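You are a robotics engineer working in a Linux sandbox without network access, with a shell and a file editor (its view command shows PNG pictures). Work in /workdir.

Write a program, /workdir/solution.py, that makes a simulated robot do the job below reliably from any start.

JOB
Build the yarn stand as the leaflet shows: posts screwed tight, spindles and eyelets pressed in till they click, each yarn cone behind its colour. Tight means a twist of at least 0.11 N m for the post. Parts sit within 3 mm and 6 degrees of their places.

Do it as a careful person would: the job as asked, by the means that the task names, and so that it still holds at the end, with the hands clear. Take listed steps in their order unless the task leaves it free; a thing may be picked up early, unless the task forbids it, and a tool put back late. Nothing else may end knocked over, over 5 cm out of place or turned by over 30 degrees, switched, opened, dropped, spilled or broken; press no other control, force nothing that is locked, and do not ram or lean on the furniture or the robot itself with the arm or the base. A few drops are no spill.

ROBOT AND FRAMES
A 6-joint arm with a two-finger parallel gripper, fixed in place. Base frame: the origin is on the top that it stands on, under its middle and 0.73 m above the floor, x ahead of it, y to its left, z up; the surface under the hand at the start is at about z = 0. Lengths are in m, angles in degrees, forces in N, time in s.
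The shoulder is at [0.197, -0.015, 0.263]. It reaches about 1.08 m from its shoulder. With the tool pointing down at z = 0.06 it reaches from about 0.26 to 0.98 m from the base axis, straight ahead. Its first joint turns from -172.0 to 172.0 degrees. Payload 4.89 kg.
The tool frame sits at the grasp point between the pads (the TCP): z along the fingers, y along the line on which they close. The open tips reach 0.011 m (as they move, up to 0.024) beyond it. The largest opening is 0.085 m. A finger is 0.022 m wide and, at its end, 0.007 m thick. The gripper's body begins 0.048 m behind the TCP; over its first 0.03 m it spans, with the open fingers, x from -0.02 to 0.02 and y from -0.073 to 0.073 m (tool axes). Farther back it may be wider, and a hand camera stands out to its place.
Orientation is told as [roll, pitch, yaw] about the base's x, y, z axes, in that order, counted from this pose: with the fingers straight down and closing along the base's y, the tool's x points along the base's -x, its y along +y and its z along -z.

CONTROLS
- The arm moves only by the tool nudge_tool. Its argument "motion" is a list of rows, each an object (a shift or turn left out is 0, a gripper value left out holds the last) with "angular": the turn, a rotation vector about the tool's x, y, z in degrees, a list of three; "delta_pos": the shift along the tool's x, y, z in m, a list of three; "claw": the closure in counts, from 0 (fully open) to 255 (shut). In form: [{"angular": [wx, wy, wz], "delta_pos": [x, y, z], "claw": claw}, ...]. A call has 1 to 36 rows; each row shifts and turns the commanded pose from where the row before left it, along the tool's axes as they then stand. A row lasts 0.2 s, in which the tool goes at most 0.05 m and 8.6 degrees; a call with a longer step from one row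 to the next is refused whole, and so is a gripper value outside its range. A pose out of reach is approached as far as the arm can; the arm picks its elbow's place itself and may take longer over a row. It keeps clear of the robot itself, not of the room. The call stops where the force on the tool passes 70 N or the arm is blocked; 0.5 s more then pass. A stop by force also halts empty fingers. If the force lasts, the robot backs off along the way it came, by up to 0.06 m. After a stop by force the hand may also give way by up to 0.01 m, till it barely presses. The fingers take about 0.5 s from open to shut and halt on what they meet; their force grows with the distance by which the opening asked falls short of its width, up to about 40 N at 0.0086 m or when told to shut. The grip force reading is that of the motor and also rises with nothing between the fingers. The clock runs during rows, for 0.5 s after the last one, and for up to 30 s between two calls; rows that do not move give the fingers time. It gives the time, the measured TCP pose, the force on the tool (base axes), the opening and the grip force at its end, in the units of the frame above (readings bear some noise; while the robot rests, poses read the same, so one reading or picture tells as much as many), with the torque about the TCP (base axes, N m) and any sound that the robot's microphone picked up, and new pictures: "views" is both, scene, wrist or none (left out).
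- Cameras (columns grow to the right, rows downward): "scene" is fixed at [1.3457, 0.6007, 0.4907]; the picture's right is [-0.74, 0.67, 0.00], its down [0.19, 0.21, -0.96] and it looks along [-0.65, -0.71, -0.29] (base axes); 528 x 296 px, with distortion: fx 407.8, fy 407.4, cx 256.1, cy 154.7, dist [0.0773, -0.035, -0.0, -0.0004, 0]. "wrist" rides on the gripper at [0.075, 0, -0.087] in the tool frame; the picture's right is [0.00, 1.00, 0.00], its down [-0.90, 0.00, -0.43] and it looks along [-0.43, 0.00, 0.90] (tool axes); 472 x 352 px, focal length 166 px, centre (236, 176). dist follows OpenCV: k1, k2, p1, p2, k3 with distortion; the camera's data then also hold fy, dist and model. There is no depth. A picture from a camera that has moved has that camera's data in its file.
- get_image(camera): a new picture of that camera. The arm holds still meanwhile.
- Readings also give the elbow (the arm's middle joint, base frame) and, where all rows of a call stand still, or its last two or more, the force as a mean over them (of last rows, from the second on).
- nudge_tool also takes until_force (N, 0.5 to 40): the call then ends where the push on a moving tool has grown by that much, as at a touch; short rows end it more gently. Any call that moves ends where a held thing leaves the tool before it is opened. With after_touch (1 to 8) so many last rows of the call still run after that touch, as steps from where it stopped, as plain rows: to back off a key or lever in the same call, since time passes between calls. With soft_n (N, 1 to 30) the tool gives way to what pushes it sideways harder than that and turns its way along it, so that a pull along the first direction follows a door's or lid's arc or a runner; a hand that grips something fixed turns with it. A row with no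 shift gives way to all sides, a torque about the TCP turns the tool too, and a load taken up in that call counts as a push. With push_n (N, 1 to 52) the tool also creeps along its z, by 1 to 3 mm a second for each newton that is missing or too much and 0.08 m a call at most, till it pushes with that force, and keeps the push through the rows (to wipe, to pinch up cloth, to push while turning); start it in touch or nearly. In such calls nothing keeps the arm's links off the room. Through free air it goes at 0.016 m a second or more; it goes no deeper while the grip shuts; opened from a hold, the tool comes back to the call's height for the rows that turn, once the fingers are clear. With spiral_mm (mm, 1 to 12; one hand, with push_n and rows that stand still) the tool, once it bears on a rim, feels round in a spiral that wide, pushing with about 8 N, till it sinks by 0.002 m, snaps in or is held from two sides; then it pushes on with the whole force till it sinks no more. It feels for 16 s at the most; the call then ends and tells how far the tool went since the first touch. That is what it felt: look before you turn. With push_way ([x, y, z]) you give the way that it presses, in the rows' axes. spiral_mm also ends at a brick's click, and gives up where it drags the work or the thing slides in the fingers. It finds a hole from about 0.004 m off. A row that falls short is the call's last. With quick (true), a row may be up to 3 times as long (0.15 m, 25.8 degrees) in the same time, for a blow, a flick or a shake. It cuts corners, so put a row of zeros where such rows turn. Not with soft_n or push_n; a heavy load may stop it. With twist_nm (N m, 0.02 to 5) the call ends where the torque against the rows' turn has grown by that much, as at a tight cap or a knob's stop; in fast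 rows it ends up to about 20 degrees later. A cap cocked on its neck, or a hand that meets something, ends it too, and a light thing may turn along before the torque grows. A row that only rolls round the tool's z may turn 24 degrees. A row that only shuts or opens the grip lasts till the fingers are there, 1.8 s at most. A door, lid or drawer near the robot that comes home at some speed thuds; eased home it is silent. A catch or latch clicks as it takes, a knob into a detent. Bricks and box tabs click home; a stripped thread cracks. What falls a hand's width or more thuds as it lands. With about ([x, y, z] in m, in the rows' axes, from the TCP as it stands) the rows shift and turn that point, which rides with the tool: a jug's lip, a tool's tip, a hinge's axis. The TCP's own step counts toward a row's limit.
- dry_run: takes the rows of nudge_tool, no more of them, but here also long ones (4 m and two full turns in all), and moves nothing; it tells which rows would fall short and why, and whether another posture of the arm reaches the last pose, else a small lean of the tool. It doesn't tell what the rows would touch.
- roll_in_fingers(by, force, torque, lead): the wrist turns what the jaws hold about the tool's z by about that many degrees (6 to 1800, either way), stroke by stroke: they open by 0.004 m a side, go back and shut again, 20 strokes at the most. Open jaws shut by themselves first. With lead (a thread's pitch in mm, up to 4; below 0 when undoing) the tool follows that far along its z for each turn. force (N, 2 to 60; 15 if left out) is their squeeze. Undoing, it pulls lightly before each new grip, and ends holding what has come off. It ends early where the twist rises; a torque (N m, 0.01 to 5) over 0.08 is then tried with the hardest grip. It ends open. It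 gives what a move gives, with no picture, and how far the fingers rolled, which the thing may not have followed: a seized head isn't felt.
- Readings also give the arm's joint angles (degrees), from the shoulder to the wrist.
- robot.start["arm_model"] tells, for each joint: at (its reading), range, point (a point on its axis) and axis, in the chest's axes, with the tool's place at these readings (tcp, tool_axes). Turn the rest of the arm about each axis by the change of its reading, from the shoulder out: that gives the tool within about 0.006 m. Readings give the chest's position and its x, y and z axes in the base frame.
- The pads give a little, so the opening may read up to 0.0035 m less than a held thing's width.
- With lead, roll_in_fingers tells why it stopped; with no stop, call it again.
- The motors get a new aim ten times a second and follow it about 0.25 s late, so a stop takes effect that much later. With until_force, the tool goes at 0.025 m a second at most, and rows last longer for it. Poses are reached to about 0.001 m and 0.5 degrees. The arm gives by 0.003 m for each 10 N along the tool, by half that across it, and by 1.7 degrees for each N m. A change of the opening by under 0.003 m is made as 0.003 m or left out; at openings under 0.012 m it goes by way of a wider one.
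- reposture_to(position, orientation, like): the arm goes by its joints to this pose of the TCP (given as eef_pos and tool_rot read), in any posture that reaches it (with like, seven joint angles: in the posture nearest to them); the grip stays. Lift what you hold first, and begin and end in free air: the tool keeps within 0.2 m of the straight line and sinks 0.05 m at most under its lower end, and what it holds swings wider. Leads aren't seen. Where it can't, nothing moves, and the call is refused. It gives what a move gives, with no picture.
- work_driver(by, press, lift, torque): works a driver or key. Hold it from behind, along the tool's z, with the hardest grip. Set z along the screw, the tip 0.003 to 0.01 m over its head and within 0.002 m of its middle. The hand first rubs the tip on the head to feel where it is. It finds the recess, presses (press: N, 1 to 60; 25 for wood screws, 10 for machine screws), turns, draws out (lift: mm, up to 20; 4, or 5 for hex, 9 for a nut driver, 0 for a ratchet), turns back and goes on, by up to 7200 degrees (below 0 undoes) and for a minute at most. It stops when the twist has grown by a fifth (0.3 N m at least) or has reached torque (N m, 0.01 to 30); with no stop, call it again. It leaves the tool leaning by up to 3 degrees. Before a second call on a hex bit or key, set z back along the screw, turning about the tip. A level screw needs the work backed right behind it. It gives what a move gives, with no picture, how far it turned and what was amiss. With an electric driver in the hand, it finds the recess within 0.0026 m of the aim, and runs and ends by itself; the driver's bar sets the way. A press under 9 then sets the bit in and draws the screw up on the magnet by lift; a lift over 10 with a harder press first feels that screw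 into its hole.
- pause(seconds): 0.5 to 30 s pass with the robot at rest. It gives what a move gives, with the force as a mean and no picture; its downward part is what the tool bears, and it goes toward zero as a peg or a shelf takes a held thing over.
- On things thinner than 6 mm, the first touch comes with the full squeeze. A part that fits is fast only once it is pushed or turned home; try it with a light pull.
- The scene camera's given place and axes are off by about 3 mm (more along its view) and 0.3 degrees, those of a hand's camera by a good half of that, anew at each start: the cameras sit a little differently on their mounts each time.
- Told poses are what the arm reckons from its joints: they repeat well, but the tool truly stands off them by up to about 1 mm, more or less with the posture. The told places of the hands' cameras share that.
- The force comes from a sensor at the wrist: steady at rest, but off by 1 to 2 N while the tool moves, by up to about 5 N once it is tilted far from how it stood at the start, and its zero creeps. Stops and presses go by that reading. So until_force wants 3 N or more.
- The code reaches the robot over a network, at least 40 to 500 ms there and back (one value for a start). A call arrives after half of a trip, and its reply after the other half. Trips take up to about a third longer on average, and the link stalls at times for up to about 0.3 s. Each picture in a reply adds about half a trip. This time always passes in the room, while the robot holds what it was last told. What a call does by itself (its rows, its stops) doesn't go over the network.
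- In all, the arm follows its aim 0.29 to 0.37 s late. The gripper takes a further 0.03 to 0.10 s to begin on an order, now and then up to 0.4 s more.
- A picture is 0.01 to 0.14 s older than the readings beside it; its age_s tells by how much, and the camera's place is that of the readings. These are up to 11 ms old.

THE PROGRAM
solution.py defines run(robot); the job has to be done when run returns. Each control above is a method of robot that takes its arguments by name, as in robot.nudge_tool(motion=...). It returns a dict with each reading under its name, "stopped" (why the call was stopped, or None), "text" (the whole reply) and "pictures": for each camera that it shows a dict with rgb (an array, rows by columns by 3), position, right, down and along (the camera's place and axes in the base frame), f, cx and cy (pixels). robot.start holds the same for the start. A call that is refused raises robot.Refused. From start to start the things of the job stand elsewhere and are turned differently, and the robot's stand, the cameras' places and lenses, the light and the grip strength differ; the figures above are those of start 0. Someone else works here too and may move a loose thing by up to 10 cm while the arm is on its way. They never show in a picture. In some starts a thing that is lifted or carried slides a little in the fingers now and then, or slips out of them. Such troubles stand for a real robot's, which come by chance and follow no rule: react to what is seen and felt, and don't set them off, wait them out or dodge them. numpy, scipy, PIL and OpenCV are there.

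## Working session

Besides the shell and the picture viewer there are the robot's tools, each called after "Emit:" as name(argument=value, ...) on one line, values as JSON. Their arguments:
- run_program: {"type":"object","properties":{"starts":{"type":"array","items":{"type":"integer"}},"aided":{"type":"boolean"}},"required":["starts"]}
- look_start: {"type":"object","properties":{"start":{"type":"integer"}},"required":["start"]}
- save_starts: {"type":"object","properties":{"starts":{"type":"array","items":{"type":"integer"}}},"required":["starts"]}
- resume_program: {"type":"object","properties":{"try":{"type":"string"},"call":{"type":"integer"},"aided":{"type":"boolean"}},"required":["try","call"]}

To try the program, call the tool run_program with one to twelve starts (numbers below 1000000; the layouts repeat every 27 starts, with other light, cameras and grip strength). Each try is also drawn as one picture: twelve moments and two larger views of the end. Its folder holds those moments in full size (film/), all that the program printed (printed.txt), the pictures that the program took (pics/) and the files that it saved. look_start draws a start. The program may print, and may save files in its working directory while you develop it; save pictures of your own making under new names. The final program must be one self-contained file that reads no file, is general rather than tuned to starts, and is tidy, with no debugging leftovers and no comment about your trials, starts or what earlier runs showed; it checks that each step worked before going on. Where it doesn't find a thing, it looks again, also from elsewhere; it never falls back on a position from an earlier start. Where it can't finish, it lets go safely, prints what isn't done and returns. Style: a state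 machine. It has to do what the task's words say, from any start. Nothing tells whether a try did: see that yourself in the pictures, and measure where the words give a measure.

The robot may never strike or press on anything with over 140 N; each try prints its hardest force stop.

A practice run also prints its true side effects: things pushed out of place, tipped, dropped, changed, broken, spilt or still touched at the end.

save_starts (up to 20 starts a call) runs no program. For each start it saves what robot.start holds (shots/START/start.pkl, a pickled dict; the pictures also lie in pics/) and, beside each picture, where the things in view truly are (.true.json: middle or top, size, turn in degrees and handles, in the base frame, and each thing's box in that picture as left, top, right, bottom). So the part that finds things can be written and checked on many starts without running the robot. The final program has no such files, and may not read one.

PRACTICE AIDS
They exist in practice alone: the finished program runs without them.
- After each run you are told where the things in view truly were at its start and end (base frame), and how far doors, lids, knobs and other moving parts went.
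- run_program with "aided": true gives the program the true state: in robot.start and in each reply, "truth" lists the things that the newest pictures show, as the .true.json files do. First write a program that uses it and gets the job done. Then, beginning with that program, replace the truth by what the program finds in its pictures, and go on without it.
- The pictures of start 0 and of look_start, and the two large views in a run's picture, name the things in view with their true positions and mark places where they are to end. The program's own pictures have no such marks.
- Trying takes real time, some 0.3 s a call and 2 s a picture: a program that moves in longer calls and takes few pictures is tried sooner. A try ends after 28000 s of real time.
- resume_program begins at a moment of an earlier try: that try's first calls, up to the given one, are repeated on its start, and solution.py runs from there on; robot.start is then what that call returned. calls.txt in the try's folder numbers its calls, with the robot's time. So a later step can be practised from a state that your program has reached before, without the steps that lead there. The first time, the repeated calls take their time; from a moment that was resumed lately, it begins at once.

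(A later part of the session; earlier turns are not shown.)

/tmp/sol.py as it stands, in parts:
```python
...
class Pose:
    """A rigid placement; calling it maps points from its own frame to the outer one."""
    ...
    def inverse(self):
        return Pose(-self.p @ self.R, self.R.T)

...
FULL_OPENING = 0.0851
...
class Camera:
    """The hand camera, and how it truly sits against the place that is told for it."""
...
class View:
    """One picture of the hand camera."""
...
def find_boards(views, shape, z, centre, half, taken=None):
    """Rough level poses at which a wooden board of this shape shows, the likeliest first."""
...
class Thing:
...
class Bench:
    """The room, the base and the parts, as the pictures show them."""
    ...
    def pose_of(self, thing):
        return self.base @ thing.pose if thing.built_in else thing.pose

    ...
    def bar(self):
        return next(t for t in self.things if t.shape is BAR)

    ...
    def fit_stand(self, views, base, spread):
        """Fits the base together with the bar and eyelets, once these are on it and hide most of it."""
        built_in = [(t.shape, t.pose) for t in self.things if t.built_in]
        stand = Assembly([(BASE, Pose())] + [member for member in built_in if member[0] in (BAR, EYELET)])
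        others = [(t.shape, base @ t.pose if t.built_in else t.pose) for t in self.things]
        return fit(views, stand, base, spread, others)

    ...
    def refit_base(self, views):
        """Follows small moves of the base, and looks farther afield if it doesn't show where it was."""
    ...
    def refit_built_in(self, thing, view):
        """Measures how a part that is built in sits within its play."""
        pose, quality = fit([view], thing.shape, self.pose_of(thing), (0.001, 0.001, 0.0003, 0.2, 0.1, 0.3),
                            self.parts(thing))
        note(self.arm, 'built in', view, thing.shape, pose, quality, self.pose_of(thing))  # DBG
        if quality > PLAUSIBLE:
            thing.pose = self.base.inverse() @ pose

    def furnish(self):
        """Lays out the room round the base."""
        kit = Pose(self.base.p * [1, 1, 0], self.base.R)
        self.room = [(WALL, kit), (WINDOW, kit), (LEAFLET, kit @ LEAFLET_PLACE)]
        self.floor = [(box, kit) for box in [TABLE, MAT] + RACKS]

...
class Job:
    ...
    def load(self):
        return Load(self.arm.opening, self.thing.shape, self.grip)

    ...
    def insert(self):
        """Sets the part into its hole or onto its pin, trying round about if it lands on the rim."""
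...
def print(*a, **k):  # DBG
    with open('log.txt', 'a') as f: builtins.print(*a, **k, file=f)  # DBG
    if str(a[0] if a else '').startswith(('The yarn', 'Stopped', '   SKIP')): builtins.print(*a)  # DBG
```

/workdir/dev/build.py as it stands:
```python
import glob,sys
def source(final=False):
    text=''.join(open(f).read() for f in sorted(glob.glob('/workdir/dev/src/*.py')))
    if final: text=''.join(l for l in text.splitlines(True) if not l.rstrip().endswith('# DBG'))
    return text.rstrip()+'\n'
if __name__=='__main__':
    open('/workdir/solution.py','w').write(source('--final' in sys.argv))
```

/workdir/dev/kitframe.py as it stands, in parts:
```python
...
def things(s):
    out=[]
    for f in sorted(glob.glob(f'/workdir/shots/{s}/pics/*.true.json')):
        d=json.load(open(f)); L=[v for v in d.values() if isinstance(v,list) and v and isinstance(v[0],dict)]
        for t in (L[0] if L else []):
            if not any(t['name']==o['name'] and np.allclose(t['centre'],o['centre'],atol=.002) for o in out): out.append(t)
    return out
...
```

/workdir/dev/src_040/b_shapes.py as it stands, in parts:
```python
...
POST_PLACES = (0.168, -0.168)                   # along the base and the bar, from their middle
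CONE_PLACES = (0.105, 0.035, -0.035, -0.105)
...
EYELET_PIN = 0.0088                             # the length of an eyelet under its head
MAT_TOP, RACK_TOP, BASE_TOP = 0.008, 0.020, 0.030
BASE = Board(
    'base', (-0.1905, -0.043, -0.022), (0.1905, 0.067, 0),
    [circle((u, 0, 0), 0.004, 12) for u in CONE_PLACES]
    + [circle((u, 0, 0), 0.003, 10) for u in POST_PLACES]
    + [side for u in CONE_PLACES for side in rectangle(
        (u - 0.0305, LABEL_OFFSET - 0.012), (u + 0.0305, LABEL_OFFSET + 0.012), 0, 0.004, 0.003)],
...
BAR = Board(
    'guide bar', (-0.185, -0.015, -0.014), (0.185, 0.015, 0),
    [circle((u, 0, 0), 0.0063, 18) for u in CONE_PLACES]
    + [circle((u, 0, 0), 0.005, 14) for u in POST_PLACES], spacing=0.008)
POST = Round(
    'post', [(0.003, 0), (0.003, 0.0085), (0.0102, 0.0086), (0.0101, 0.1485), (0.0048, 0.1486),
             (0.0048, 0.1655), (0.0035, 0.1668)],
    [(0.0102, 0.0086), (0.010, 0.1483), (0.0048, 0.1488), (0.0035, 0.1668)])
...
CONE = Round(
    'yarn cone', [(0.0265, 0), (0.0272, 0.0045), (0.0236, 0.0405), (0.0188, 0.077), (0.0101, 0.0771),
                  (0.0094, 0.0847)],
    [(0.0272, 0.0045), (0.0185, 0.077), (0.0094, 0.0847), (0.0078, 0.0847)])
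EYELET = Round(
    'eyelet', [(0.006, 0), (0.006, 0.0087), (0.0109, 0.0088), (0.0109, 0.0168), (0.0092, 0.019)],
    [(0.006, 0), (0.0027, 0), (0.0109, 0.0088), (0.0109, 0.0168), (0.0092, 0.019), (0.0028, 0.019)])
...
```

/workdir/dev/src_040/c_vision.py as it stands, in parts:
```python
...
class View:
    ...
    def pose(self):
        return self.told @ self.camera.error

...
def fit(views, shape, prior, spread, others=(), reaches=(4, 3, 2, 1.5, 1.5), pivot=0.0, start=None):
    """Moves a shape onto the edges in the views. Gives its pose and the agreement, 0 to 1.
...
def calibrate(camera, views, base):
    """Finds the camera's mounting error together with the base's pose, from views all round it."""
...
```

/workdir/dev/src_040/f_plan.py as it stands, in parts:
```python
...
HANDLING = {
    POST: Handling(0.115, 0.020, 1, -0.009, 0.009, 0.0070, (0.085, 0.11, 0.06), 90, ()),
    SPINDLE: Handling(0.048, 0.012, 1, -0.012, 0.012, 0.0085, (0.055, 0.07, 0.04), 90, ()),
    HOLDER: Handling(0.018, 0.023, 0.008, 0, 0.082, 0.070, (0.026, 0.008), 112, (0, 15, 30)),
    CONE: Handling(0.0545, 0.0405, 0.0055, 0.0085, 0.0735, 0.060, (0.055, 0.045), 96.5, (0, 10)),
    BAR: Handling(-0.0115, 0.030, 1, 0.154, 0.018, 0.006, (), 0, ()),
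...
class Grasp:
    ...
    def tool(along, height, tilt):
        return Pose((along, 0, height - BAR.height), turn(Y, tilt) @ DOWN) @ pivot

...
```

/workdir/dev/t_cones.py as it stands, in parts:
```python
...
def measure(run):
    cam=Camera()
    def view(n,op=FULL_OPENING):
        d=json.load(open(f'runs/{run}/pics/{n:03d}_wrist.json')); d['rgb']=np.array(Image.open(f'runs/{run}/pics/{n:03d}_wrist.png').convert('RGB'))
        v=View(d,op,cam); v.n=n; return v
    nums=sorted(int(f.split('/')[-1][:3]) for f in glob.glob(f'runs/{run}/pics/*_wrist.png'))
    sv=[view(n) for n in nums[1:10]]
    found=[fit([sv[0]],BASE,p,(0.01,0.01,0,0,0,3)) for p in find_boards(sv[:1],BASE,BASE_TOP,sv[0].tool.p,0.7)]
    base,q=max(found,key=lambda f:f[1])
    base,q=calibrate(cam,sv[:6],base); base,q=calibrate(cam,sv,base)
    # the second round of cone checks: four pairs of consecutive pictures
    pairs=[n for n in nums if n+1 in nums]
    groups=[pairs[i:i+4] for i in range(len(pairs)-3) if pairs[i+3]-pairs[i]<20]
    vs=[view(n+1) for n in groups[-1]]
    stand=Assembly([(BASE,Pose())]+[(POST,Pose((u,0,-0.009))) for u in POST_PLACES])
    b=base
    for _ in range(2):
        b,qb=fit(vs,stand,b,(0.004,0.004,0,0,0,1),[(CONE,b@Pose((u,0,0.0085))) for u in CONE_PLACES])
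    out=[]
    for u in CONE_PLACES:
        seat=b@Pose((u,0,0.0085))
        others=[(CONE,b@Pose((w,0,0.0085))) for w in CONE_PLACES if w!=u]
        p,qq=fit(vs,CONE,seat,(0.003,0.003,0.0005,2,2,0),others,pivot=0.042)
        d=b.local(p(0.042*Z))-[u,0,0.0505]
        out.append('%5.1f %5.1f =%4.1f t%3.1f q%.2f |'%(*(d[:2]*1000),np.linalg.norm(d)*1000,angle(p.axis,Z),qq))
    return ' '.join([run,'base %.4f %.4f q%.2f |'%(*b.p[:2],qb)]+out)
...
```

```bash
cd /workdir && ls runs/040_start134/pics | grep png | tr '\n' ' '; cat dev/show.py; cat dev/t_131d.py; cat dev/lib.py
```

```text
000_scene.png 000_wrist.png 003_wrist.png 007_wrist.png 011_wrist.png 014_wrist.png 018_wrist.png 021_wrist.png 025_wrist.png 029_wrist.png 033_wrist.png 038_wrist.png 042_wrist.png 050_wrist.png 053_wrist.png 097_wrist.png 102_wrist.png 105_wrist.png 113_wrist.png 116_wrist.png 162_wrist.png 166_wrist.png 170_wrist.png 178_wrist.png 180_wrist.png 192_wrist.png 196_wrist.png 199_wrist.png 207_wrist.png 209_wrist.png 221_wrist.png 225_wrist.png 228_wrist.png 236_wrist.png 238_wrist.png 250_wrist.png 254_wrist.png 257_wrist.png 265_wrist.png 267_wrist.png 279_wrist.png 284_wrist.png 287_wrist.png 295_wrist.png 297_wrist.png 306_wrist.png 312_wrist.png 315_wrist.png 322_wrist.png 324_wrist.png 334_wrist.png 339_wrist.png 342_wrist.png 350_wrist.png 352_wrist.png 361_wrist.png 367_wrist.png 370_wrist.png 377_wrist.png 379_wrist.png 389_wrist.png 394_wrist.png 397_wrist.png 399_wrist.png 406_wrist.png 409_wrist.png 418_wrist.png 423_wrist.png 426_wrist.png 434_wrist.png 436_wrist.png 445_wrist.png 450_wrist.png 455_wrist.png 458_wrist.png 465_wrist.png 467_wrist.png 476_wrist.png 482_wrist.png 485_wrist.png 492_wrist.png 494_wrist.png 504_wrist.png 507_wrist.png 508_wrist.png 511_wrist.png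 512_wrist.png 515_wrist.png 516_wrist.png 519_wrist.png 520_wrist.png 525_wrist.png 529_wrist.png 532_wrist.png 539_wrist.png 541_wrist.png 551_wrist.png 555_wrist.png 558_wrist.png 565_wrist.png 567_wrist.png 582_wrist.png 586_wrist.png 589_wrist.png 596_wrist.png 598_wrist.png 606_wrist.png 619_wrist.png 623_wrist.png 626_wrist.png 633_wrist.png 635_wrist.png 643_wrist.png 652_wrist.png 660_wrist.png 668_wrist.png 676_wrist.png 684_wrist.png 696_wrist.png 700_wrist.png 703_wrist.png 710_wrist.png 712_wrist.png 720_wrist.png 728_wrist.png 737_wrist.png 745_wrist.png 753_wrist.png 761_wrist.png 769_wrist.png 778_wrist.png 786_wrist.png 794_wrist.png 802_wrist.png 810_wrist.png 818_wrist.png 827_wrist.png 835_wrist.png 843_wrist.png 851_wrist.png 859_wrist.png 867_wrist.png 875_wrist.png 884_wrist.png 892_wrist.png 900_wrist.png 908_wrist.png 916_wrist.png 926_wrist.png 934_wrist.png 937_wrist.png 940_wrist.png 944_wrist.png 947_wrist.png 954_wrist.png 956_wrist.png 969_wrist.png 972_wrist.png # usage: show.py run number[:label] ...   draws noted fits
from lib import *
import json
SHN={s.name:s for s in (POST,SPINDLE,HOLDER,CONE,EYELET,BAR,BASE)}
def runview(run,n,notes=None):
    notes=notes or ld(run+'/notes.pkl')
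    f=sorted(glob.glob(run+'/pics/*_wrist.json'),key=lambda f:int(f.split('/')[-1].split('_')[0]))[n]; j=json.load(open(f))
    j['rgb']=cv2.imread(f.replace('.json','.png'))[:,:,::-1]
    ns=[x for x in notes['notes'] if x[0]==n]
    cam=Camera(); cam.gains=notes['gains']; cam.error=Pose().stepped((ns or notes['notes'][-1:])[0][7])
    v=View(j,ns[0][6] if ns else FULL_OPENING,cam); v.number=n; v.truth=ns[0][10] if ns else None
    return v,ns
if __name__=='__main__':
    ims=[]
    for a in sys.argv[1:]:
        if a.startswith('runs'): run=a; continue
        n,_,lab=a.partition(':'); v,ns=runview(run,int(n))
        items=[(SHN[x[2]],Pose(x[3],x[4])) for x in ns if x[1].startswith(lab.replace('full','')) ]
        ims.append(draw(v,items,size=400,label=f'{run[5:]} {a}',crop=lab!='full' and bool(items)))
    cv2.imwrite('dev/v.png',tile(ims,4))
from t_131 import *
lib.VERBOSE=False
how=HANDLING[SPINDLE]; pinch=how.tips+0.008
g0=Pose((-0.0061,0,0.0716),turn(Y,-7.5)@DOWN)
rng=np.random.default_rng(0)
for a,b in ((274,276),(276,274),(276,278)):
    bad=0
    for k in range(50):
        op=0.0115+rng.uniform(-0.001,0.001); v,w=view(a,op),view(b,op); w.told=v.told
        g=g0@Pose(rng.normal(0,0.0003,3)*[1,0,1],turn(Y,rng.normal(0,0.3)))
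        r,q,m=fit_in_hand([v],SPINDLE,g,pinch)
        if m: r,q,m=fit_in_hand([v,w],SPINDLE,g,pinch)
        if np.linalg.norm(r.p-g.p)>0.002: bad+=1; print((g.step_to(r)*[1000,1000,1000,57,57,57])[[0,2,4]].round(1),q)
    print(a,b,bad)
from show import runview,SHN
data=ld('dev/handset.pkl')
for d,e in zip(data,data[1:]):
    prior,got=Pose(*d['prior']),Pose(*d['got'])
    if np.linalg.norm(prior.p-got.p)>0.0015 and e['run']==d['run'] and e['n']==d['n']+1:
        v,w=runview(d['run'],d['n'])[0],runview(e['run'],e['n'])[0]; w.told=v.told; shape=SHN[d['shape']]
        pin=prior.local(np.array([0,0,tip_reach(HANDLING[shape].width)-0.008]))[2]
        g,q,m=fit_in_hand([v,w],shape,prior,pin); k=[1000,1000,1000,57.3,57.3,57.3]
        print(d['run'][5:],d['n'],d['shape'],(prior.step_to(got)*k)[[0,2,4]].round(1),'joint',(prior.step_to(g)*k)[[0,2,4]].round(1),'%.2f'%q,m)
import sys,pickle,time,glob
sys.path.insert(0,'/workdir/dev')
import build
open('/tmp/sol.py','w').write(build.source())
sys.path.insert(0,'/tmp')
from sol import *
from builtins import print
import builtins, sol; sol.print=lambda *a,**k: builtins.print(*a,**k) if VERBOSE else None
VERBOSE=False
from geo import grid as tile
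def ld(f): return pickle.load(open(f,'rb'))
def mkview(f,cam):
    d=ld(f); return View(d['pic'],d['op'],cam)
def draw(view,items,size=440,label='',crop=True,others=()):
    ms=[EdgeMatch(view,s,p,others,1.5) for s,p in items]
    px=np.concatenate([view.project(p(m.points)) for m,(s,p) in zip(ms,items)]+[np.zeros((0,2))])
    if crop and len(px): lo=px.min(0)-6;hi=px.max(0)+6
    else: lo=np.zeros(2);hi=view.size*1.0
    s=size/max(hi-lo);c=(lo+hi)/2
    M=np.array([[s,0,size/2-s*c[0]],[0,s,size/2-s*c[1]]])
    im=cv2.warpAffine(np.clip(view.rgb*(0.6+0.4*view.free[...,None])+np.array([0,0,60])*(1-view.free[...,None]),0,255)[:,:,::-1].astype(np.uint8),M,(size,size),flags=cv2.INTER_CUBIC)
    good=np.concatenate([(m.weights>0.5)&(abs(m.offsets)<0.8) for m in ms]+[np.zeros(0,bool)])
    for u,g in zip(px,good): cv2.circle(im,tuple(np.round((u-c)*s+size/2).astype(int)),1,(255,255,0) if g else (255,0,255),-1)
    cv2.putText(im,label,(3,14),0,0.5,(0,255,255),1)
    return im
np.set_printoptions(precision=4,suppress=True,linewidth=170)
cals=ld('/workdir/dev/cals.pkl')
def calcam(s):
    cam=Camera(); cam.gains=cals[s][0]; cam.error=Pose().stepped(cals[s][1]); return cam,Pose(cals[s][2],cals[s][3])
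SH={'post':POST,'cone spindle':SPINDLE,'cone holder':HOLDER,'yarn cone':CONE,'eyelet':EYELET}
def truths(s):
    kit=ld(f'/workdir/runs/013_start{s}/kit.pkl'); out={k:[] for k in SH.values()}
    for t in kit['truth']:
        if t['name'] in SH and t['name']!='eyelet': out[SH[t['name']]].append(np.array(t['centre']))
    out[EYELET]=[kit['o']+turn(Z,kit['yaw'])@[u,0.117,0.0195] for u in (.23,.27,.31,.35)]
    return out
```

```bash
cd /workdir && grep -v "# DBG" dev/src/g_bench.py | sed -n 1,330p
```

```text
# ---------------------------------------------------------------- what lies where

PLAUSIBLE, LIKELY, CERTAIN = 0.42, 0.5, 0.62    # agreements
KIT = {POST: 2, SPINDLE: 4, HOLDER: 4, CONE: 4, BAR: 1, EYELET: 4}
OVERVIEWS = [(0.52, -0.15, 0.45), (0.42, -0.25, 0.48), (0.5, 0.2, 0.45), (0.7, -0.1, 0.42)]
# Viewpoints in the base's frame: x, y, z and the hand's yaw.
TOURS = [
    [(0.2, 0.24, 0.28, -90), (0.25, 0, 0.24, -90), (0, 0.02, 0.31, -90), (-0.27, -0.12, 0.27, -90),
     (-0.25, 0.1, 0.25, -70)],
    [(-0.3, -0.05, 0.24, -20), (-0.2, 0.22, 0.26, -120), (0.1, 0.25, 0.28, -90), (0.3, 0.1, 0.24, -30)],
    [(0.25, -0.08, 0.26, 0), (0, -0.05, 0.3, -130), (-0.4, -0.15, 0.26, -140), (-0.3, 0.1, 0.3, 170)],
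]


@dataclass(eq=False)
class Thing:
    shape: object
    pose: Pose                  # relative to the base once it is built in
    colour: str = ''
    quality: float = 0.0        # how surely the pictures showed it
    views: tuple = ()           # the close views of one that has fallen
    shades: tuple = ()          # in the holes of the bar
    misses: int = 0             # how often the fingers did not get round it
    built_in: bool = False

    @property
    def middle(self):
        return self.pose(self.shape.middle)

    def is_at(self, other):
        return np.linalg.norm(self.middle - other.middle) < 0.012


class Bench:
    """The room, the base and the parts, as the pictures show them."""

    def __init__(self, arm):
        self.arm, self.base, self.things, self.labels = arm, None, [], []
        self.room, self.floor, self.barred = [], [(TABLE, Pose())], []
        self.album = []         # wide views of the table as it was at first
        self.first_base = None  # the base's pose in them
        self.examined = []      # places at which a lost part was looked for
        self.first_shades = ()  # in the holes of the bar as it was laid out

    def pose_of(self, thing):
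        return self.base @ thing.pose if thing.built_in else thing.pose

    def loose(self, shape):
        return [t for t in self.things if t.shape is shape and not t.built_in]

    def bar(self):
        return next(t for t in self.things if t.shape is BAR)

    def parts(self, *but):
        return [(t.shape, self.pose_of(t)) for t in self.things if t not in but]

    def screens(self, *but):
        """All that may hide a part from the camera."""
        return self.parts(*but) + self.floor[2:] + self.room + ROBOT[:1] + [(BASE, self.base)]

    def ground(self, *but):
        """All that a part may lie on."""
        boards = [(shape, pose) for shape, pose in self.parts(*but) if shape is BAR]
        return self.floor + boards + ([(BASE, self.base)] if self.base else [])

    def obstacles(self, *but):
        solids = self.parts(*but) + [(BASE, self.base or Pose(-Z))]
        return Obstacles(np.concatenate([pose(shape.skin) for shape, pose in solids]),
                         self.room, self.ground(*but), list(self.barred))

    # -------------------------------------------------- getting about

    def can_travel(self, goal, onward, load, but=()):
        """Tells whether there is a safe way to the goal, and on from there, that the arm can follow."""
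        route = plan_route(self.arm.aim, goal, load, self.obstacles(*but))
        return route is not None and self.arm.can_follow(route + [onward])

    def travel(self, goal, load, opening=None, but=()):
        """Goes to the goal, keeping clear of everything. Tells whether it got there."""
        arm = self.arm
        route = plan_route(arm.aim, goal, load, self.obstacles(*but))
        if route is None or not arm.can_follow(route):
            return False
        route = [arm.aim] + route
        if arm.follow(route[1:], opening):
            arm.ease_aim()
            return True
        if not arm.lost_hold:
            here = int(np.argmin([distance_between(arm.pose, pose) for pose in route]))
            self.barred.append(route[min(here + 1, len(route) - 1)])
            for pose in route[max(here - 2, 0):here][::-1] or route[:1]:
                arm.move(pose, stride=0.02)
        return False

    def look_from(self, tool):
        """A picture from the nearest pose to that one at which the empty hand is in the clear."""
        roll = posture(tool)[1]
        tool = within_reach(tool @ Pose(R=turn(Z, np.clip(roll, -150, 150) - roll)))
        load = Load(FULL_OPENING)
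        self.travel(way_out(tool, load, self.obstacles())[-1], load, FULL_OPENING)
        return self.arm.look()

    def look_at(self, place, distance, bearing=None):
        """A picture of a place from the handiest pose, if need be with the camera at a bearing from it."""
        load, obstacles, options = Load(FULL_OPENING), self.obstacles(), []
        screens = self.room + ROBOT[:1] + [(s, pose) for s, pose in self.parts() if s.height > 0.05]
        for heading in range(0, 360, 30) if bearing is None else bearing + np.array([0, -20, 20, -45, 45]):
            for lean, farther in ((22, 0), (22, 0.05), (38, 0), (38, 0.06), (22, 0.12)):
                eye = place + (distance + farther) * turn(Z, heading) @ turn(Y, lean) @ Z
                hidden = any(s.blocks(pose.local([place + 0.02 * Z]), pose.local(eye))[0] for s, pose in screens)
                for yaw in heading + np.array([180, 90, -90]):
                    tool = pointing((0, 0, 0), yaw)
                    tool = tool.shifted(eye - tool(CAMERA_MOUNT.p))
                    room = load.clearance(tool, obstacles) if reachable(tool) else 0
                    if room > 0.008:
                        cost = (0.05 * hidden + 0.1 * farther + 0.0002 * lean + 0.004 * (yaw != heading + 180)
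                                + 4e-5 * abs(posture(tool)[1] - self.arm.roll)
                                + 0.0002 * abs(0 if bearing is None else heading - bearing))
                        options.append((cost - min(room, 0.025), tool))
        if not options:
            away = unit((self.base.p - place) * [1, 1, 0])
            return self.look_from(pointing(place + distance * (Z + away), np.degrees(np.arctan2(*away[1::-1]))))
        for _, tool in sorted(options, key=lambda option: option[0])[:3]:
            if self.travel(tool, load, FULL_OPENING):
                break
        return self.arm.look()

    def tour(self, viewpoints):
        heading = np.degrees(np.arctan2(self.base.R[1, 0], self.base.R[0, 0]))
        return [self.look_from(pointing(self.base(v[:3]), heading + v[3])) for v in viewpoints]

    # -------------------------------------------------- the base

    def fit_stand(self, views, base, spread):
        """Fits the base together with the bar and eyelets, once these are on it and hide most of it."""
        built_in = [(t.shape, t.pose) for t in self.things if t.built_in]
        stand = Assembly([(BASE, Pose())] + [member for member in built_in if member[0] in (BAR, EYELET)])
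        others = [(t.shape, base @ t.pose if t.built_in else t.pose) for t in self.things]
        return fit(views, stand, base, spread, others)

    def spot_base(self, views, least):
        """Searches the views for the base. Tells whether it shows there with more than that agreement."""
        found = [self.fit_stand(views, pose, (0.01, 0.01, 0, 0, 0, 3))
                 for pose in find_boards(views, BASE, BASE_TOP, views[0].tool.p, 0.7)]
        pose, quality = max(found, key=lambda f: f[1], default=(None, 0))
        if quality > least:
            self.base = pose
        return quality > least

    def refit_base(self, views):
        """Follows small moves of the base, and looks farther afield if it doesn't show where it was."""
        pose, quality = self.fit_stand(views, self.base, (0.003, 0.003, 0, 0, 0, 1))
        if quality > CERTAIN:
            self.base = pose
        elif quality < LIKELY:
            self.spot_base(views, max(quality + 0.2, LIKELY))

    def find_stand_again(self):
        """Measures the stand anew from afar, where all of it shows."""
        for thing in self.things:
            if thing.shape is BAR and thing.built_in:
                thing.pose = Pose(HANDLING[BAR].seat * Z)
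        self.refit_base(self.tour(TOURS[0][1:4]))

    def refit_built_in(self, thing, view):
        """Measures how a part that is built in sits within its play."""
        pose, quality = fit([view], thing.shape, self.pose_of(thing), (0.001, 0.001, 0.0003, 0.2, 0.1, 0.3),
                            self.parts(thing))
        if quality > PLAUSIBLE:
            thing.pose = self.base.inverse() @ pose

    def furnish(self):
        """Lays out the room round the base."""
        kit = Pose(self.base.p * [1, 1, 0], self.base.R)
        self.room = [(WALL, kit), (WINDOW, kit), (LEAFLET, kit @ LEAFLET_PLACE)]
        self.floor = [(box, kit) for box in [TABLE, MAT] + RACKS]

    def survey(self):
        """Finds the base and the parts, and calibrates the camera. Tells whether that worked."""
        for position in OVERVIEWS:
            overview = self.look_from(pointing(position, 0))
            if self.spot_base([overview], 0.48):
                break
        else:
            return False
        self.furnish()
        self.album = [overview] + self.tour(TOURS[0])
        self.base, quality = calibrate(self.arm.camera, self.album, self.base)
        if quality < 0.55:
            return False
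        self.furnish()
        for shape in KIT:
            self.search(shape, self.album)
        middle = pointing(self.base((-0.02, 0.02, 0.115)), 0)
        views = self.album + [self.look_from(middle @ Pose(R=turn(Z, roll - posture(middle)[1])))
                              for roll in (120, 0, -120)]
        self.base, quality = calibrate(self.arm.camera, views, self.base)
        self.labels = [yarn_colour(views, self.base(joined(rectangle(
            (u - 0.026, LABEL_OFFSET - 0.008), (u + 0.026, LABEL_OFFSET + 0.008), 0, 0.004))[0]))
            for u in CONE_PLACES]
        self.first_base = self.base
        return quality > 0.55 and len(set(self.labels)) == len(CONE_PLACES)

    # -------------------------------------------------- the loose parts

    def has_room(self, thing, *but):
        """Tells whether a part could be where it seems to be, for all else that is there."""
        solids = self.parts(thing, *but) + self.room + ROBOT + [(BASE, self.base)]
        return nearest(thing.middle[None], solids)[0] > 0.4 * min(thing.shape.radius, 0.01)

    def standing(self, shape, views, centre, half):
        """Loose parts of this shape that the views show the right way up, the likeliest first."""
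        screens = self.screens(*self.loose(shape))
        if shape is BAR:
            found = [fit_resting(views, BAR, pose, screens)
                     for pose in find_boards(views, BAR, 0.018, centre, half, self.base)]
            found.sort(key=lambda f: -f[1])
        else:
            found = find_standing(views, shape, centre, half, screens)
        things = [Thing(shape, pose, colour_of(views, shape, pose), quality) for pose, quality in found]
        return [t for t in things if t.quality > PLAUSIBLE and self.has_room(t, *self.loose(shape))
                and BASE.distance(self.base.local(t.pose.p) * [1, 1, 0]) > 0.004]

    def search(self, shape, views):
        """Forgets the loose parts of this shape and finds them afresh."""
        found = self.standing(shape, views, self.base.p, 0.7)
        self.things = [t for t in self.things if t not in self.loose(shape)]
        self.things += found[:KIT[shape] - sum(t.shape is shape for t in self.things)]

    def refit(self, thing, view):
        """Measures a loose part in a close view. Tells whether it is about where it was."""
        view.stress_faint_edges()
        if thing.views:
            view.leave_out(self.parts(thing))
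            pose, quality = refit_fallen([*thing.views, view], thing.shape, thing.pose,
                                         self.screens(thing), self.ground(thing))
        else:
            pose, quality = fit_resting([view], thing.shape, thing.pose, self.screens(thing))
        seen = quality > (0.55 if thing.shape is BAR else PLAUSIBLE)
        if seen:
            thing.pose = pose
            thing.shades += rim_shades(view, pose) if thing.shape is BAR else ()
        return seen

    def spindle_tips(self):
        return [self.pose_of(t)(SPINDLE.height * Z) for t in self.things if t.shape is SPINDLE and t.built_in]

    def tips_in(self, thing):
        """The tips of the spindles that reach into a loose yarn cone."""
        return [tip for tip in self.spindle_tips()
                if thing.shape is CONE and CONE.distance(thing.pose.local(tip)) < -0.004]

    def is_racked(self, thing):
        return not has_fallen(thing.pose) and ground_height(thing.pose.p, self.floor) > thing.pose.p[2] + 0.004

    def is_upturned(self, bar):
        """Tells whether the bar lies face down: from below, its holes don't look as dark as they did at first."""
        self.first_shades = self.first_shades or bar.shades
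        return bool(bar.shades) and np.mean(bar.shades) > 0.31 + 0.45 * np.mean(self.first_shades)

    def search_near(self, thing, view):
        """Looks for a part that stands near the place where it was. Tells whether it shows there."""
        for found in self.standing(thing.shape, [view], thing.pose.p, 0.3 if thing.shape is BAR else 0.14):
            if found.colour == thing.colour and found.quality > LIKELY \
                    and not any(found.is_at(t) for t in self.loose(thing.shape) if t is not thing):
                thing.pose = found.pose
                return True
        return False

    def look_again(self, thing, view):
        """Looks round about for a part that is not just where it was. Tells whether it is near there."""
        if thing.views:
            return self.examine(thing)
        return self.search_near(thing, view) or self.search_near(thing, self.look_at(thing.pose.p, 0.27))

    def examine(self, thing, *but):
        """Looks from three sides at a part that may lie any way up. Tells whether it is there."""
        shape, middle = thing.shape, thing.middle
        heading = np.degrees(np.arctan2(thing.pose.axis[1], thing.pose.axis[0]))
        views = [self.look_at(middle, 0.15 + 0.3 * shape.height, heading + side) for side in (90, 270, 0)]
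        screens, ground = self.screens(thing, *but), self.ground(thing)
        for view in views:
            view.stress_faint_edges()
            view.leave_out(self.parts(thing, *but))
        found = [fit_hanging(views, thing.pose, screens)] if self.tips_in(thing) else []
        for view in views:
            leads = find_leads(view, shape, thing.colour or MATERIAL[shape], middle,
                               0.02 + 0.2 * shape.height, ground)
            found += [fit_fallen([view] + [v for v in views if v is not view], shape, lead, screens, ground)
                      for lead, _ in leads[:1]]
        pose, quality = max(found, key=lambda f: f[1], default=(thing.pose, 0))
        thing.pose, thing.quality, thing.views = pose, quality, tuple(views)
        if angle(pose.axis, Z) < 8:
            thing.pose, thing.views = Pose(thing.middle - shape.middle), ()
        return quality > LIKELY and self.has_room(thing, *but)

    def take_stock(self, shape, colour, views, earlier=()):
        """Finds the standing parts of one kind afresh, then one that has strayed; gives that one, or None."""
        known = self.loose(shape)
        self.search(shape, views)
        new = [t for t in self.loose(shape) if not any(t.is_at(old) for old in known)]
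        for thing in new:
            if thing.colour == colour and thing.quality > (0.75 if shape is BAR else CERTAIN):
                return thing
        for view, old in zip_longest(views, earlier):
            if old:
                view.compare(old, [Pose(), self.first_base @ self.base.inverse()])
            else:
                view.stress_faint_edges()
        if shape is BAR:
            found = find_leaning_bar(views, self.base.p, self.screens(*self.loose(BAR)))
            bars = self.loose(BAR) + [Thing(BAR, pose, '', quality) for pose, quality in found if quality > LIKELY]
            self.things = [t for t in self.things if t.shape is not BAR] + sorted(bars, key=lambda t: t.quality)[-1:]
            return None
        for pose in self.leads(shape, colour, views, new):
            stray = Thing(shape, pose, colour)
            self.examined.append(stray.middle)
            if self.examine(stray, *new):
                self.things = [t for t in self.things if t not in new] + [stray]
                room = KIT[shape] - sum(t.shape is shape for t in self.things)
                self.things += [t for t in new if self.has_room(t)][:max(room, 0)]
                return stray
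        return next(iter(new), None)

    def leads(self, shape, colour, views, unsure):
        """The likeliest poses of a part that has strayed; places that were examined before count less."""
        material = colour or MATERIAL[shape]
        leads = [(t.pose, 0.5 * t.quality) for t in unsure if t.colour == colour and 0 in RESTS[shape]]
```

```bash
cd /workdir && cat > dev/t_134.py <<'E'
import sys,json
sys.path.insert(0,'/workdir/dev')
from lib import *
from PIL import Image
run='040_start134'
cam=Camera()
def view(n,op=FULL_OPENING):
    d=json.load(open(f'runs/{run}/pics/{n:03d}_wrist.json')); d['rgb']=np.array(Image.open(f'runs/{run}/pics/{n:03d}_wrist.png').convert('RGB'))
    v=View(d,op,cam); v.n=n; return v
nums=sorted(int(f.split('/')[-1][:3]) for f in glob.glob(f'runs/{run}/pics/*_wrist.png'))
if __name__=='__main__':
    ims=[]
    for n in (565,567,582,596,598,606,619,633,635,643,684,696,710,712,720,802,934,947,956,969):
        im=cv2.imread(f'runs/{run}/pics/{n:03d}_wrist.png'); c=im[130:310,146:326]
        c=cv2.resize(c,(340,340),interpolation=cv2.INTER_CUBIC); cv2.putText(c,str(n),(3,14),0,0.5,(0,255,255),1); ims.append(c)
    cv2.imwrite('dev/v.png',tile(ims,5))
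    for n in nums:
        if n>=541:
            d=json.load(open(f'runs/{run}/pics/{n:03d}_wrist.json')); print(n,np.round(np.array(d['position'])*1000,1),np.round(d['along'],3))
E
python dev/t_134.py
```

```text
541 [ 565.4 -278.1  311.6] [ 0.441 -0.002 -0.898]
551 [ 565.7 -278.6  317.4] [ 0.435 -0.002 -0.9  ]
555 [ 790.8 -160.1  163.1] [ 0.435 -0.002 -0.901]
558 [ 789.9 -159.8  132.3] [ 0.435 -0.003 -0.901]
565 [ 669.6 -279.   397.7] [ 0.435 -0.002 -0.901]
567 [ 670.5 -279.9  317.6] [ 0.435 -0.003 -0.9  ]
582 [ 670.  -279.   329.4] [ 0.436 -0.003 -0.9  ]
586 [ 831.5 -159.3  164.5] [ 0.432 -0.005 -0.902]
589 [ 830.8 -160.1  132.8] [ 0.432 -0.005 -0.902]
596 [ 601.2 -279.4  398.1] [ 0.432 -0.005 -0.902]
598 [ 601.8 -279.7  318.6] [ 0.432 -0.005 -0.902]
606 [ 601.7 -280.2  318.5] [ 0.432 -0.005 -0.902]
619 [ 600.5 -279.2  329.1] [ 0.433 -0.005 -0.902]
623 [ 871.9 -160.6  164.4] [ 0.429 -0.    -0.903]
626 [ 871.8 -160.6  132.6] [ 0.429 -0.    -0.903]
633 [ 532.9 -280.1  397.4] [ 0.429 -0.    -0.903]
635 [ 533.3 -280.5  317.6] [ 0.43  -0.    -0.903]
643 [ 533.4 -280.4  318. ] [ 0.43  -0.    -0.903]
652 [ 533.1 -280.9  317.5] [ 0.43  -0.    -0.903]
660 [ 533.1 -280.1  317.6] [ 0.43  -0.    -0.903]
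668 [ 533.8 -280.7  317.1] [ 0.43  -0.    -0.903]
676 [ 533.4 -280.4  317.5] [ 0.43  -0.    -0.903]
684 [ 532.9 -280.5  317.7] [ 0.43  -0.    -0.903]
696 [ 531.5 -279.1  329.5] [ 0.43   0.    -0.903]
700 [ 897.6 -160.   155.6] [ 0.537 -0.003 -0.843]
703 [ 901.  -159.8  124.6] [ 0.537 -0.003 -0.844]
710 [ 450.9 -279.7  388.6] [ 0.538 -0.003 -0.843]
712 [ 450.8 -279.4  309.5] [ 0.538 -0.003 -0.843]
720 [ 451.  -279.4  309.2] [ 0.538 -0.003 -0.843]
728 [ 450.4 -279.7  309.8] [ 0.538 -0.003 -0.843]
737 [ 450.4 -279.5  309.9] [ 0.538 -0.003 -0.843]
745 [ 450.5 -279.5  310. ] [ 0.538 -0.003 -0.843]
753 [ 449.8 -279.9  309.6] [ 0.538 -0.003 -0.843]
761 [ 450.1 -280.   309.1] [ 0.538 -0.003 -0.843]
769 [ 449.2 -279.2  309.5] [ 0.538 -0.003 -0.843]
778 [ 449.4 -279.6  309.4] [ 0.538 -0.003 -0.843]
786 [ 449.5 -280.   309.1] [ 0.538 -0.003 -0.843]
794 [ 449.4 -279.2  309.3] [ 0.538 -0.002 -0.843]
802 [ 449.2 -279.6  309.1] [ 0.538 -0.003 -0.843]
810 [ 449.1 -279.1  309.3] [ 0.537 -0.002 -0.843]
818 [ 448.2 -279.3  309.5] [ 0.538 -0.003 -0.843]
827 [ 447.8 -279.2  309.5] [ 0.538 -0.003 -0.843]
835 [ 448.3 -279.5  308.9] [ 0.538 -0.003 -0.843]
843 [ 448.5 -278.6  309. ] [ 0.538 -0.003 -0.843]
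851 [ 448.  -279.4  308.9] [ 0.537 -0.003 -0.843]
859 [ 447.8 -279.4  309. ] [ 0.537 -0.003 -0.843]
867 [ 447.2 -279.1  309.3] [ 0.538 -0.003 -0.843]
875 [ 447.2 -279.   308.8] [ 0.538 -0.003 -0.843]
884 [ 446.7 -279.5  308.7] [ 0.538 -0.003 -0.843]
892 [ 447.3 -279.1  309.4] [ 0.538 -0.003 -0.843]
900 [ 446.4 -278.8  309.5] [ 0.538 -0.003 -0.843]
908 [ 446.4 -279.1  309.1] [ 0.538 -0.003 -0.843]
916 [ 446.9 -279.2  309.4] [ 0.538 -0.003 -0.843]
926 [ 896.  -159.9  147.1] [ 0.538 -0.003 -0.843]
934 [ 892.2 -204.1  356.7] [ 0.001 -0.428 -0.904]
937 [ 641.9 -184.8  426.4] [ 0.002 -0.432 -0.902]
940 [ 372.2 -325.3  386.4] [ 0.003 -0.432 -0.902]
944 [ 908.3 -116.3  154.6] [ 0.464 -0.267 -0.844]
947 [ 911.9 -118.4  123.3] [ 0.465 -0.267 -0.844]
954 [ 450.4 -280.4  386.7] [ 0.537  0.001 -0.844]
956 [ 451.  -280.7  308.6] [ 0.537  0.001 -0.844]
969 [ 446.6 -279.8  320.1] [ 0.539  0.001 -0.842]
972 [ 457.3 -279.2  417.3] [ 0.428 -0.001 -0.904]
```

View /workdir/dev/v.png

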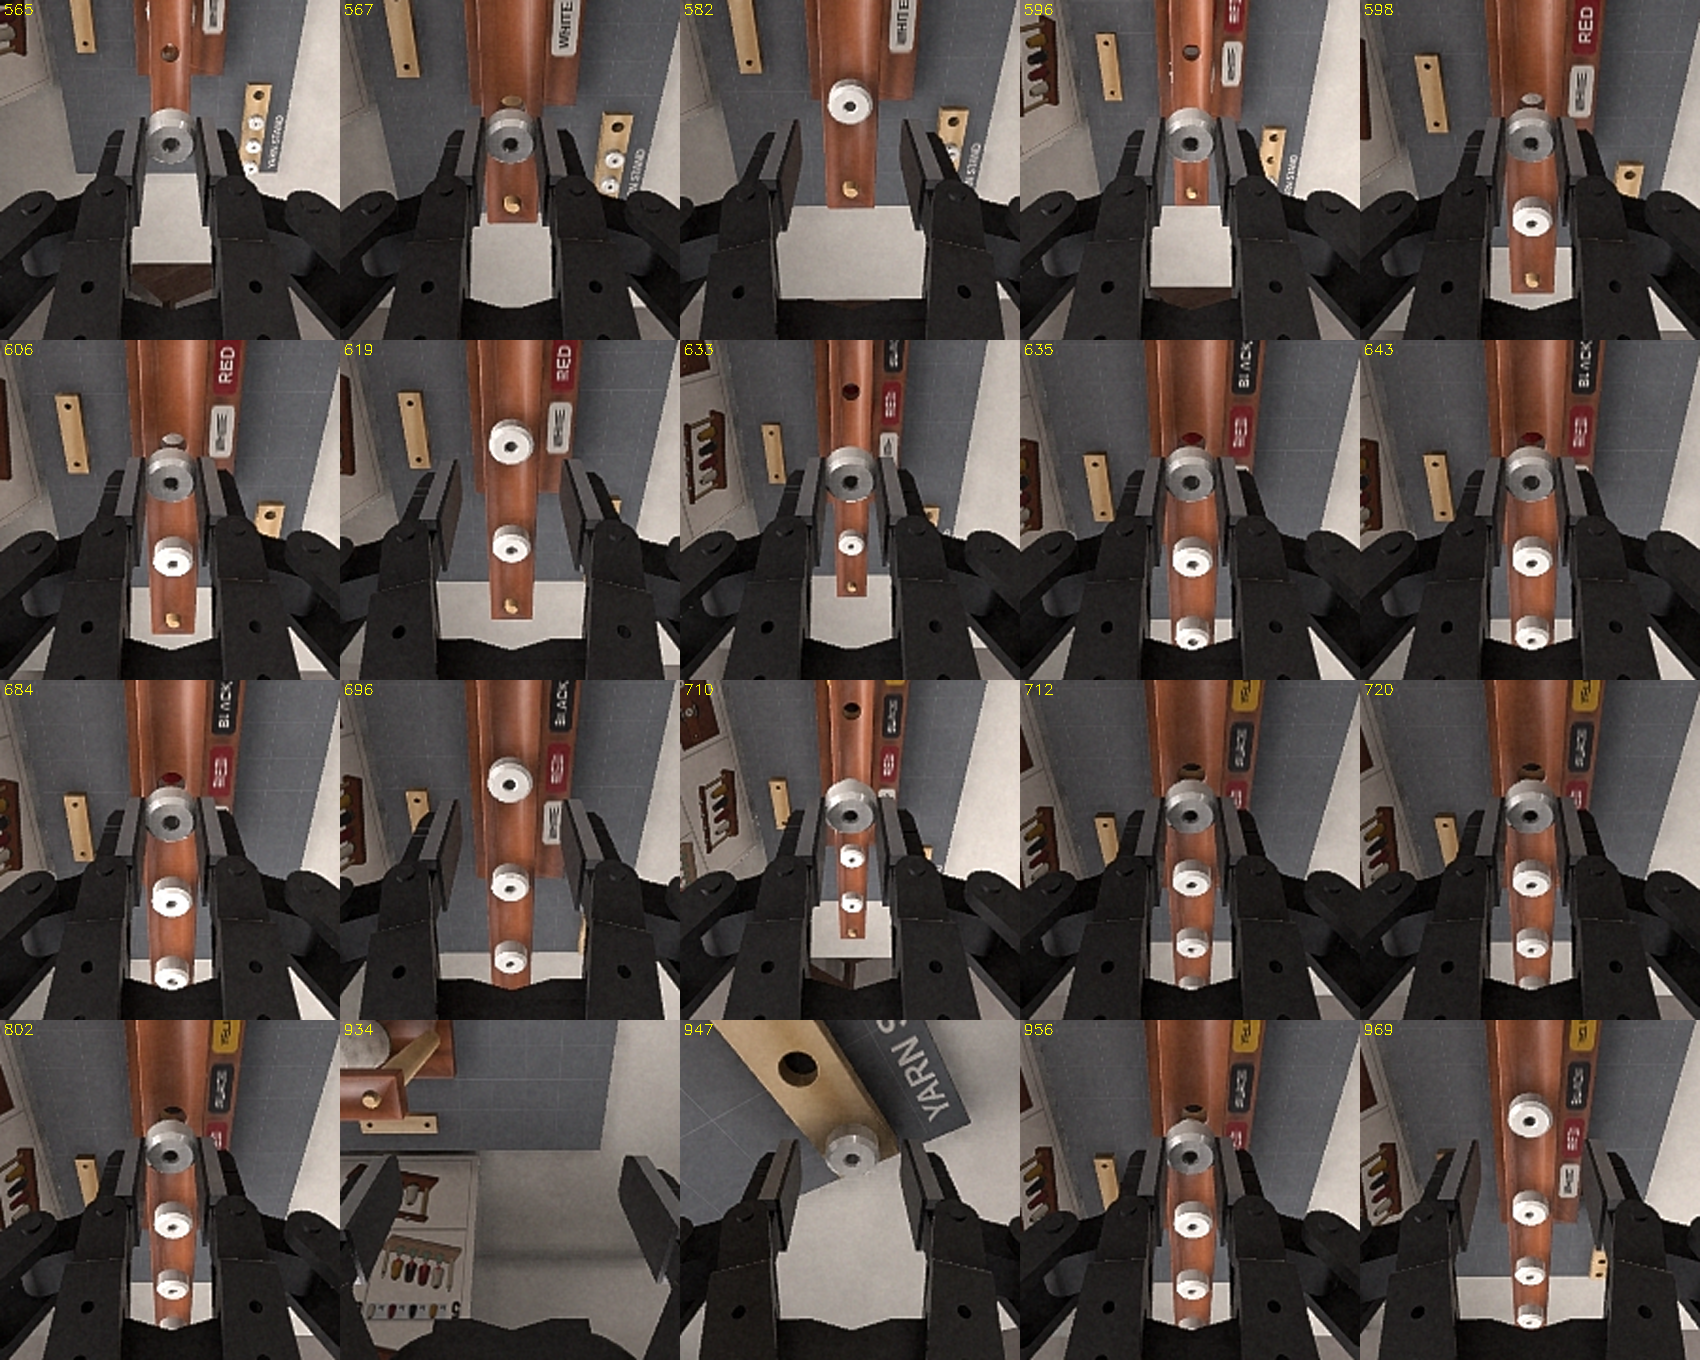

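```bash
cd /workdir && cat > dev/t_134b.py <<'E'
from t_134 import *
sv=[view(n) for n in nums[1:10]]
found=[fit([sv[0]],BASE,p,(0.01,0.01,0,0,0,3)) for p in find_boards(sv[:1],BASE,BASE_TOP,sv[0].tool.p,0.7)]
base,q=max(found,key=lambda f:f[1])
base,q=calibrate(cam,sv[:6],base); base,q=calibrate(cam,sv,base)
print('base',base.p*1000,q)
class A: pass
def mk():
    b=Bench(A()); b.base=base; b.furnish()
    b.things=[Thing(POST,Pose((u,0,HANDLING[POST].seat)),built_in=True) for u in POST_PLACES]+[Thing(CONE,Pose((u,0,HANDLING[CONE].seat)),built_in=True) for u in CONE_PLACES]+[Thing(BAR,Pose((0,0,HANDLING[BAR].seat)),built_in=True)]
    return b
def holes(b): return b.pose_of(b.bar())([(u,0,-EYELET_PIN) for u in CONE_PLACES])*1000
SEQ=[[565,567,582],[596,598,606,619],[633,635,643,652,660,668,676,684,696],[710]+[n for n in nums if 712<=n<=916]]
if __name__=='__main__':
    b=mk()
    for i,seq in enumerate(SEQ):
        for n in seq:
            held=n not in (582,619,696)
            v=view(n,0.0205 if held else 0.04)
            p,qb=b.fit_stand([v],b.base,(0.003,0.003,0,0,0,1))
            b.refit_base([v]); h0=holes(b)[i]
            if held: b.refit_built_in(b.bar(),v)
            print(n,'base q %.2f'%qb,(b.base.p*1000).round(1)[:2],'yaw %.2f'%np.degrees(np.arctan2(-b.base.R[1,0],-b.base.R[0,0])),'bar rel',(b.bar().pose.p*1000).round(1),'hole',h0.round(1)[:2],holes(b)[i].round(1))
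        b.things.append(Thing(EYELET,b.base.inverse()@Pose(holes(b)[i]/1000,b.base.R),built_in=True))
E
cd /workdir && PYTHONPATH=dev python dev/t_134b.py; grep -n "EYELET\b" dev/src/b_shapes.py dev/src/f_plan.py | head; grep -n "^BAR\|^def fit\b\|^def fit(" -A12 dev/src/b_shapes.py dev/src/c_vision.py | head -80
```

```text
dev/src/b_shapes.py:145:EYELET = Round(
dev/src/f_plan.py:174:    EYELET: Handling(0.0106, 0.022, 1, 0.1452, 0.0088, 0.0066, (0.016, 0.013), 90, (0, 6)),
dev/src/f_plan.py:241:            if shape in (BAR, EYELET):
dev/src/f_plan.py:412:    pale = shape is EYELET or thing.colour == 'white'       # hard to see on the bare table
dev/src/b_shapes.py:127:BAR = Board(
dev/src/b_shapes.py-128-    'guide bar', (-0.185, -0.015, -0.014), (0.185, 0.015, 0),
dev/src/b_shapes.py-129-    [circle((u, 0, 0), 0.0063, 18) for u in CONE_PLACES]
dev/src/b_shapes.py-130-    + [circle((u, 0, 0), 0.005, 14) for u in POST_PLACES], spacing=0.008)
dev/src/b_shapes.py-131-POST = Round(
dev/src/b_shapes.py-132-    'post', [(0.003, 0), (0.003, 0.0085), (0.0102, 0.0086), (0.0101, 0.1485), (0.0048, 0.1486),
dev/src/b_shapes.py-133-             (0.0048, 0.1655), (0.0035, 0.1668)],
dev/src/b_shapes.py-134-    [(0.0102, 0.0086), (0.010, 0.1483), (0.0048, 0.1488), (0.0035, 0.1668)])
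dev/src/b_shapes.py-135-SPINDLE = Round(
dev/src/b_shapes.py-136-    'spindle', [(0.004, 0), (0.004, 0.0109), (0.0059, 0.011), (0.0059, 0.0885), (0.0035, 0.094)],
dev/src/b_shapes.py-137-    [(0.0059, 0.011), (0.0035, 0.094)])
dev/src/b_shapes.py-138-HOLDER = Round(
dev/src/b_shapes.py-139-    'cone holder', [(0.022, 0), (0.022, 0.008), (0.0133, 0.0081), (0.0099, 0.038)],
--
dev/src/c_vision.py:248:def fit(views, shape, prior, spread, others=(), reaches=(4, 3, 2, 1.5, 1.5), pivot=0.0, start=None):
dev/src/c_vision.py-249-    """Moves a shape onto the edges in the views. Gives its pose and the agreement, 0 to 1.
dev/src/c_vision.py-250-
dev/src/c_vision.py-251-    spread tells how far it may be from the prior: along its x, y, z, and about them in degrees,
dev/src/c_vision.py-252-    turning about the point at the height pivot. others are shapes and poses that may hide it.
dev/src/c_vision.py-253-    """
dev/src/c_vision.py-254-    spread = np.r_[spread[:3], np.radians(spread[3:])]
dev/src/c_vision.py-255-    hinge, back = prior @ Pose(pivot * Z), Pose(-pivot * Z)
dev/src/c_vision.py-256-    x = np.zeros(6) if start is None else np.r_[start[:3], np.radians(start[3:])]
dev/src/c_vision.py-257-    for reach in reaches:
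dev/src/c_vision.py-258-        matches = [EdgeMatch(v, shape, hinge.stepped(x) @ back, others, reach) for v in views]
dev/src/c_vision.py-259-        x = robust_step(lambda y: np.concatenate([m.misses(hinge.stepped(y) @ back) for m in matches]),
dev/src/c_vision.py-260-                        np.concatenate([m.weights for m in matches]), x, spread, 0.9 * reach)Traceback (most recent call last):
  File "/workdir/dev/t_134b.py", line 1, in <module>
    from t_134 import *
  File "/workdir/dev/t_134.py", line 3, in <module>
    from lib import *
  File "/workdir/dev/lib.py", line 6, in <module>
    from sol import *
  File "/tmp/sol.py", line 14, in <module>
    import cv2
ModuleNotFoundError: No module named 'cv2'
```

```bash
cd /workdir && python dev/t_134b.py
```

```text
base [ 640.4213 -278.5703   29.9638] 0.8860537893090885Traceback (most recent call last):
  File "/workdir/dev/t_134b.py", line 21, in <module>
    b.refit_base([v]); h0=holes(b)[i]
    ~~~~~~~~~~~~^^^^^
  File "/tmp/sol.py", line 1802, in refit_base
    note(self.arm, 'base', views[-1], BASE, pose, quality, self.base)  # DBG
    ~~~~^^^^^^^^^^^^^^^^^^^^^^^^^^^^^^^^^^^^^^^^^^^^^^^^^^^^^^^^^^^^^
  File "/tmp/sol.py", line 2720, in note
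    true = [np.array(t['centre']) for t in view.truth or [] if t['name'].endswith(shape.name)]  # DBG
                                           ^^^^^^^^^^
AttributeError: 'View' object has no attribute 'truth'
```

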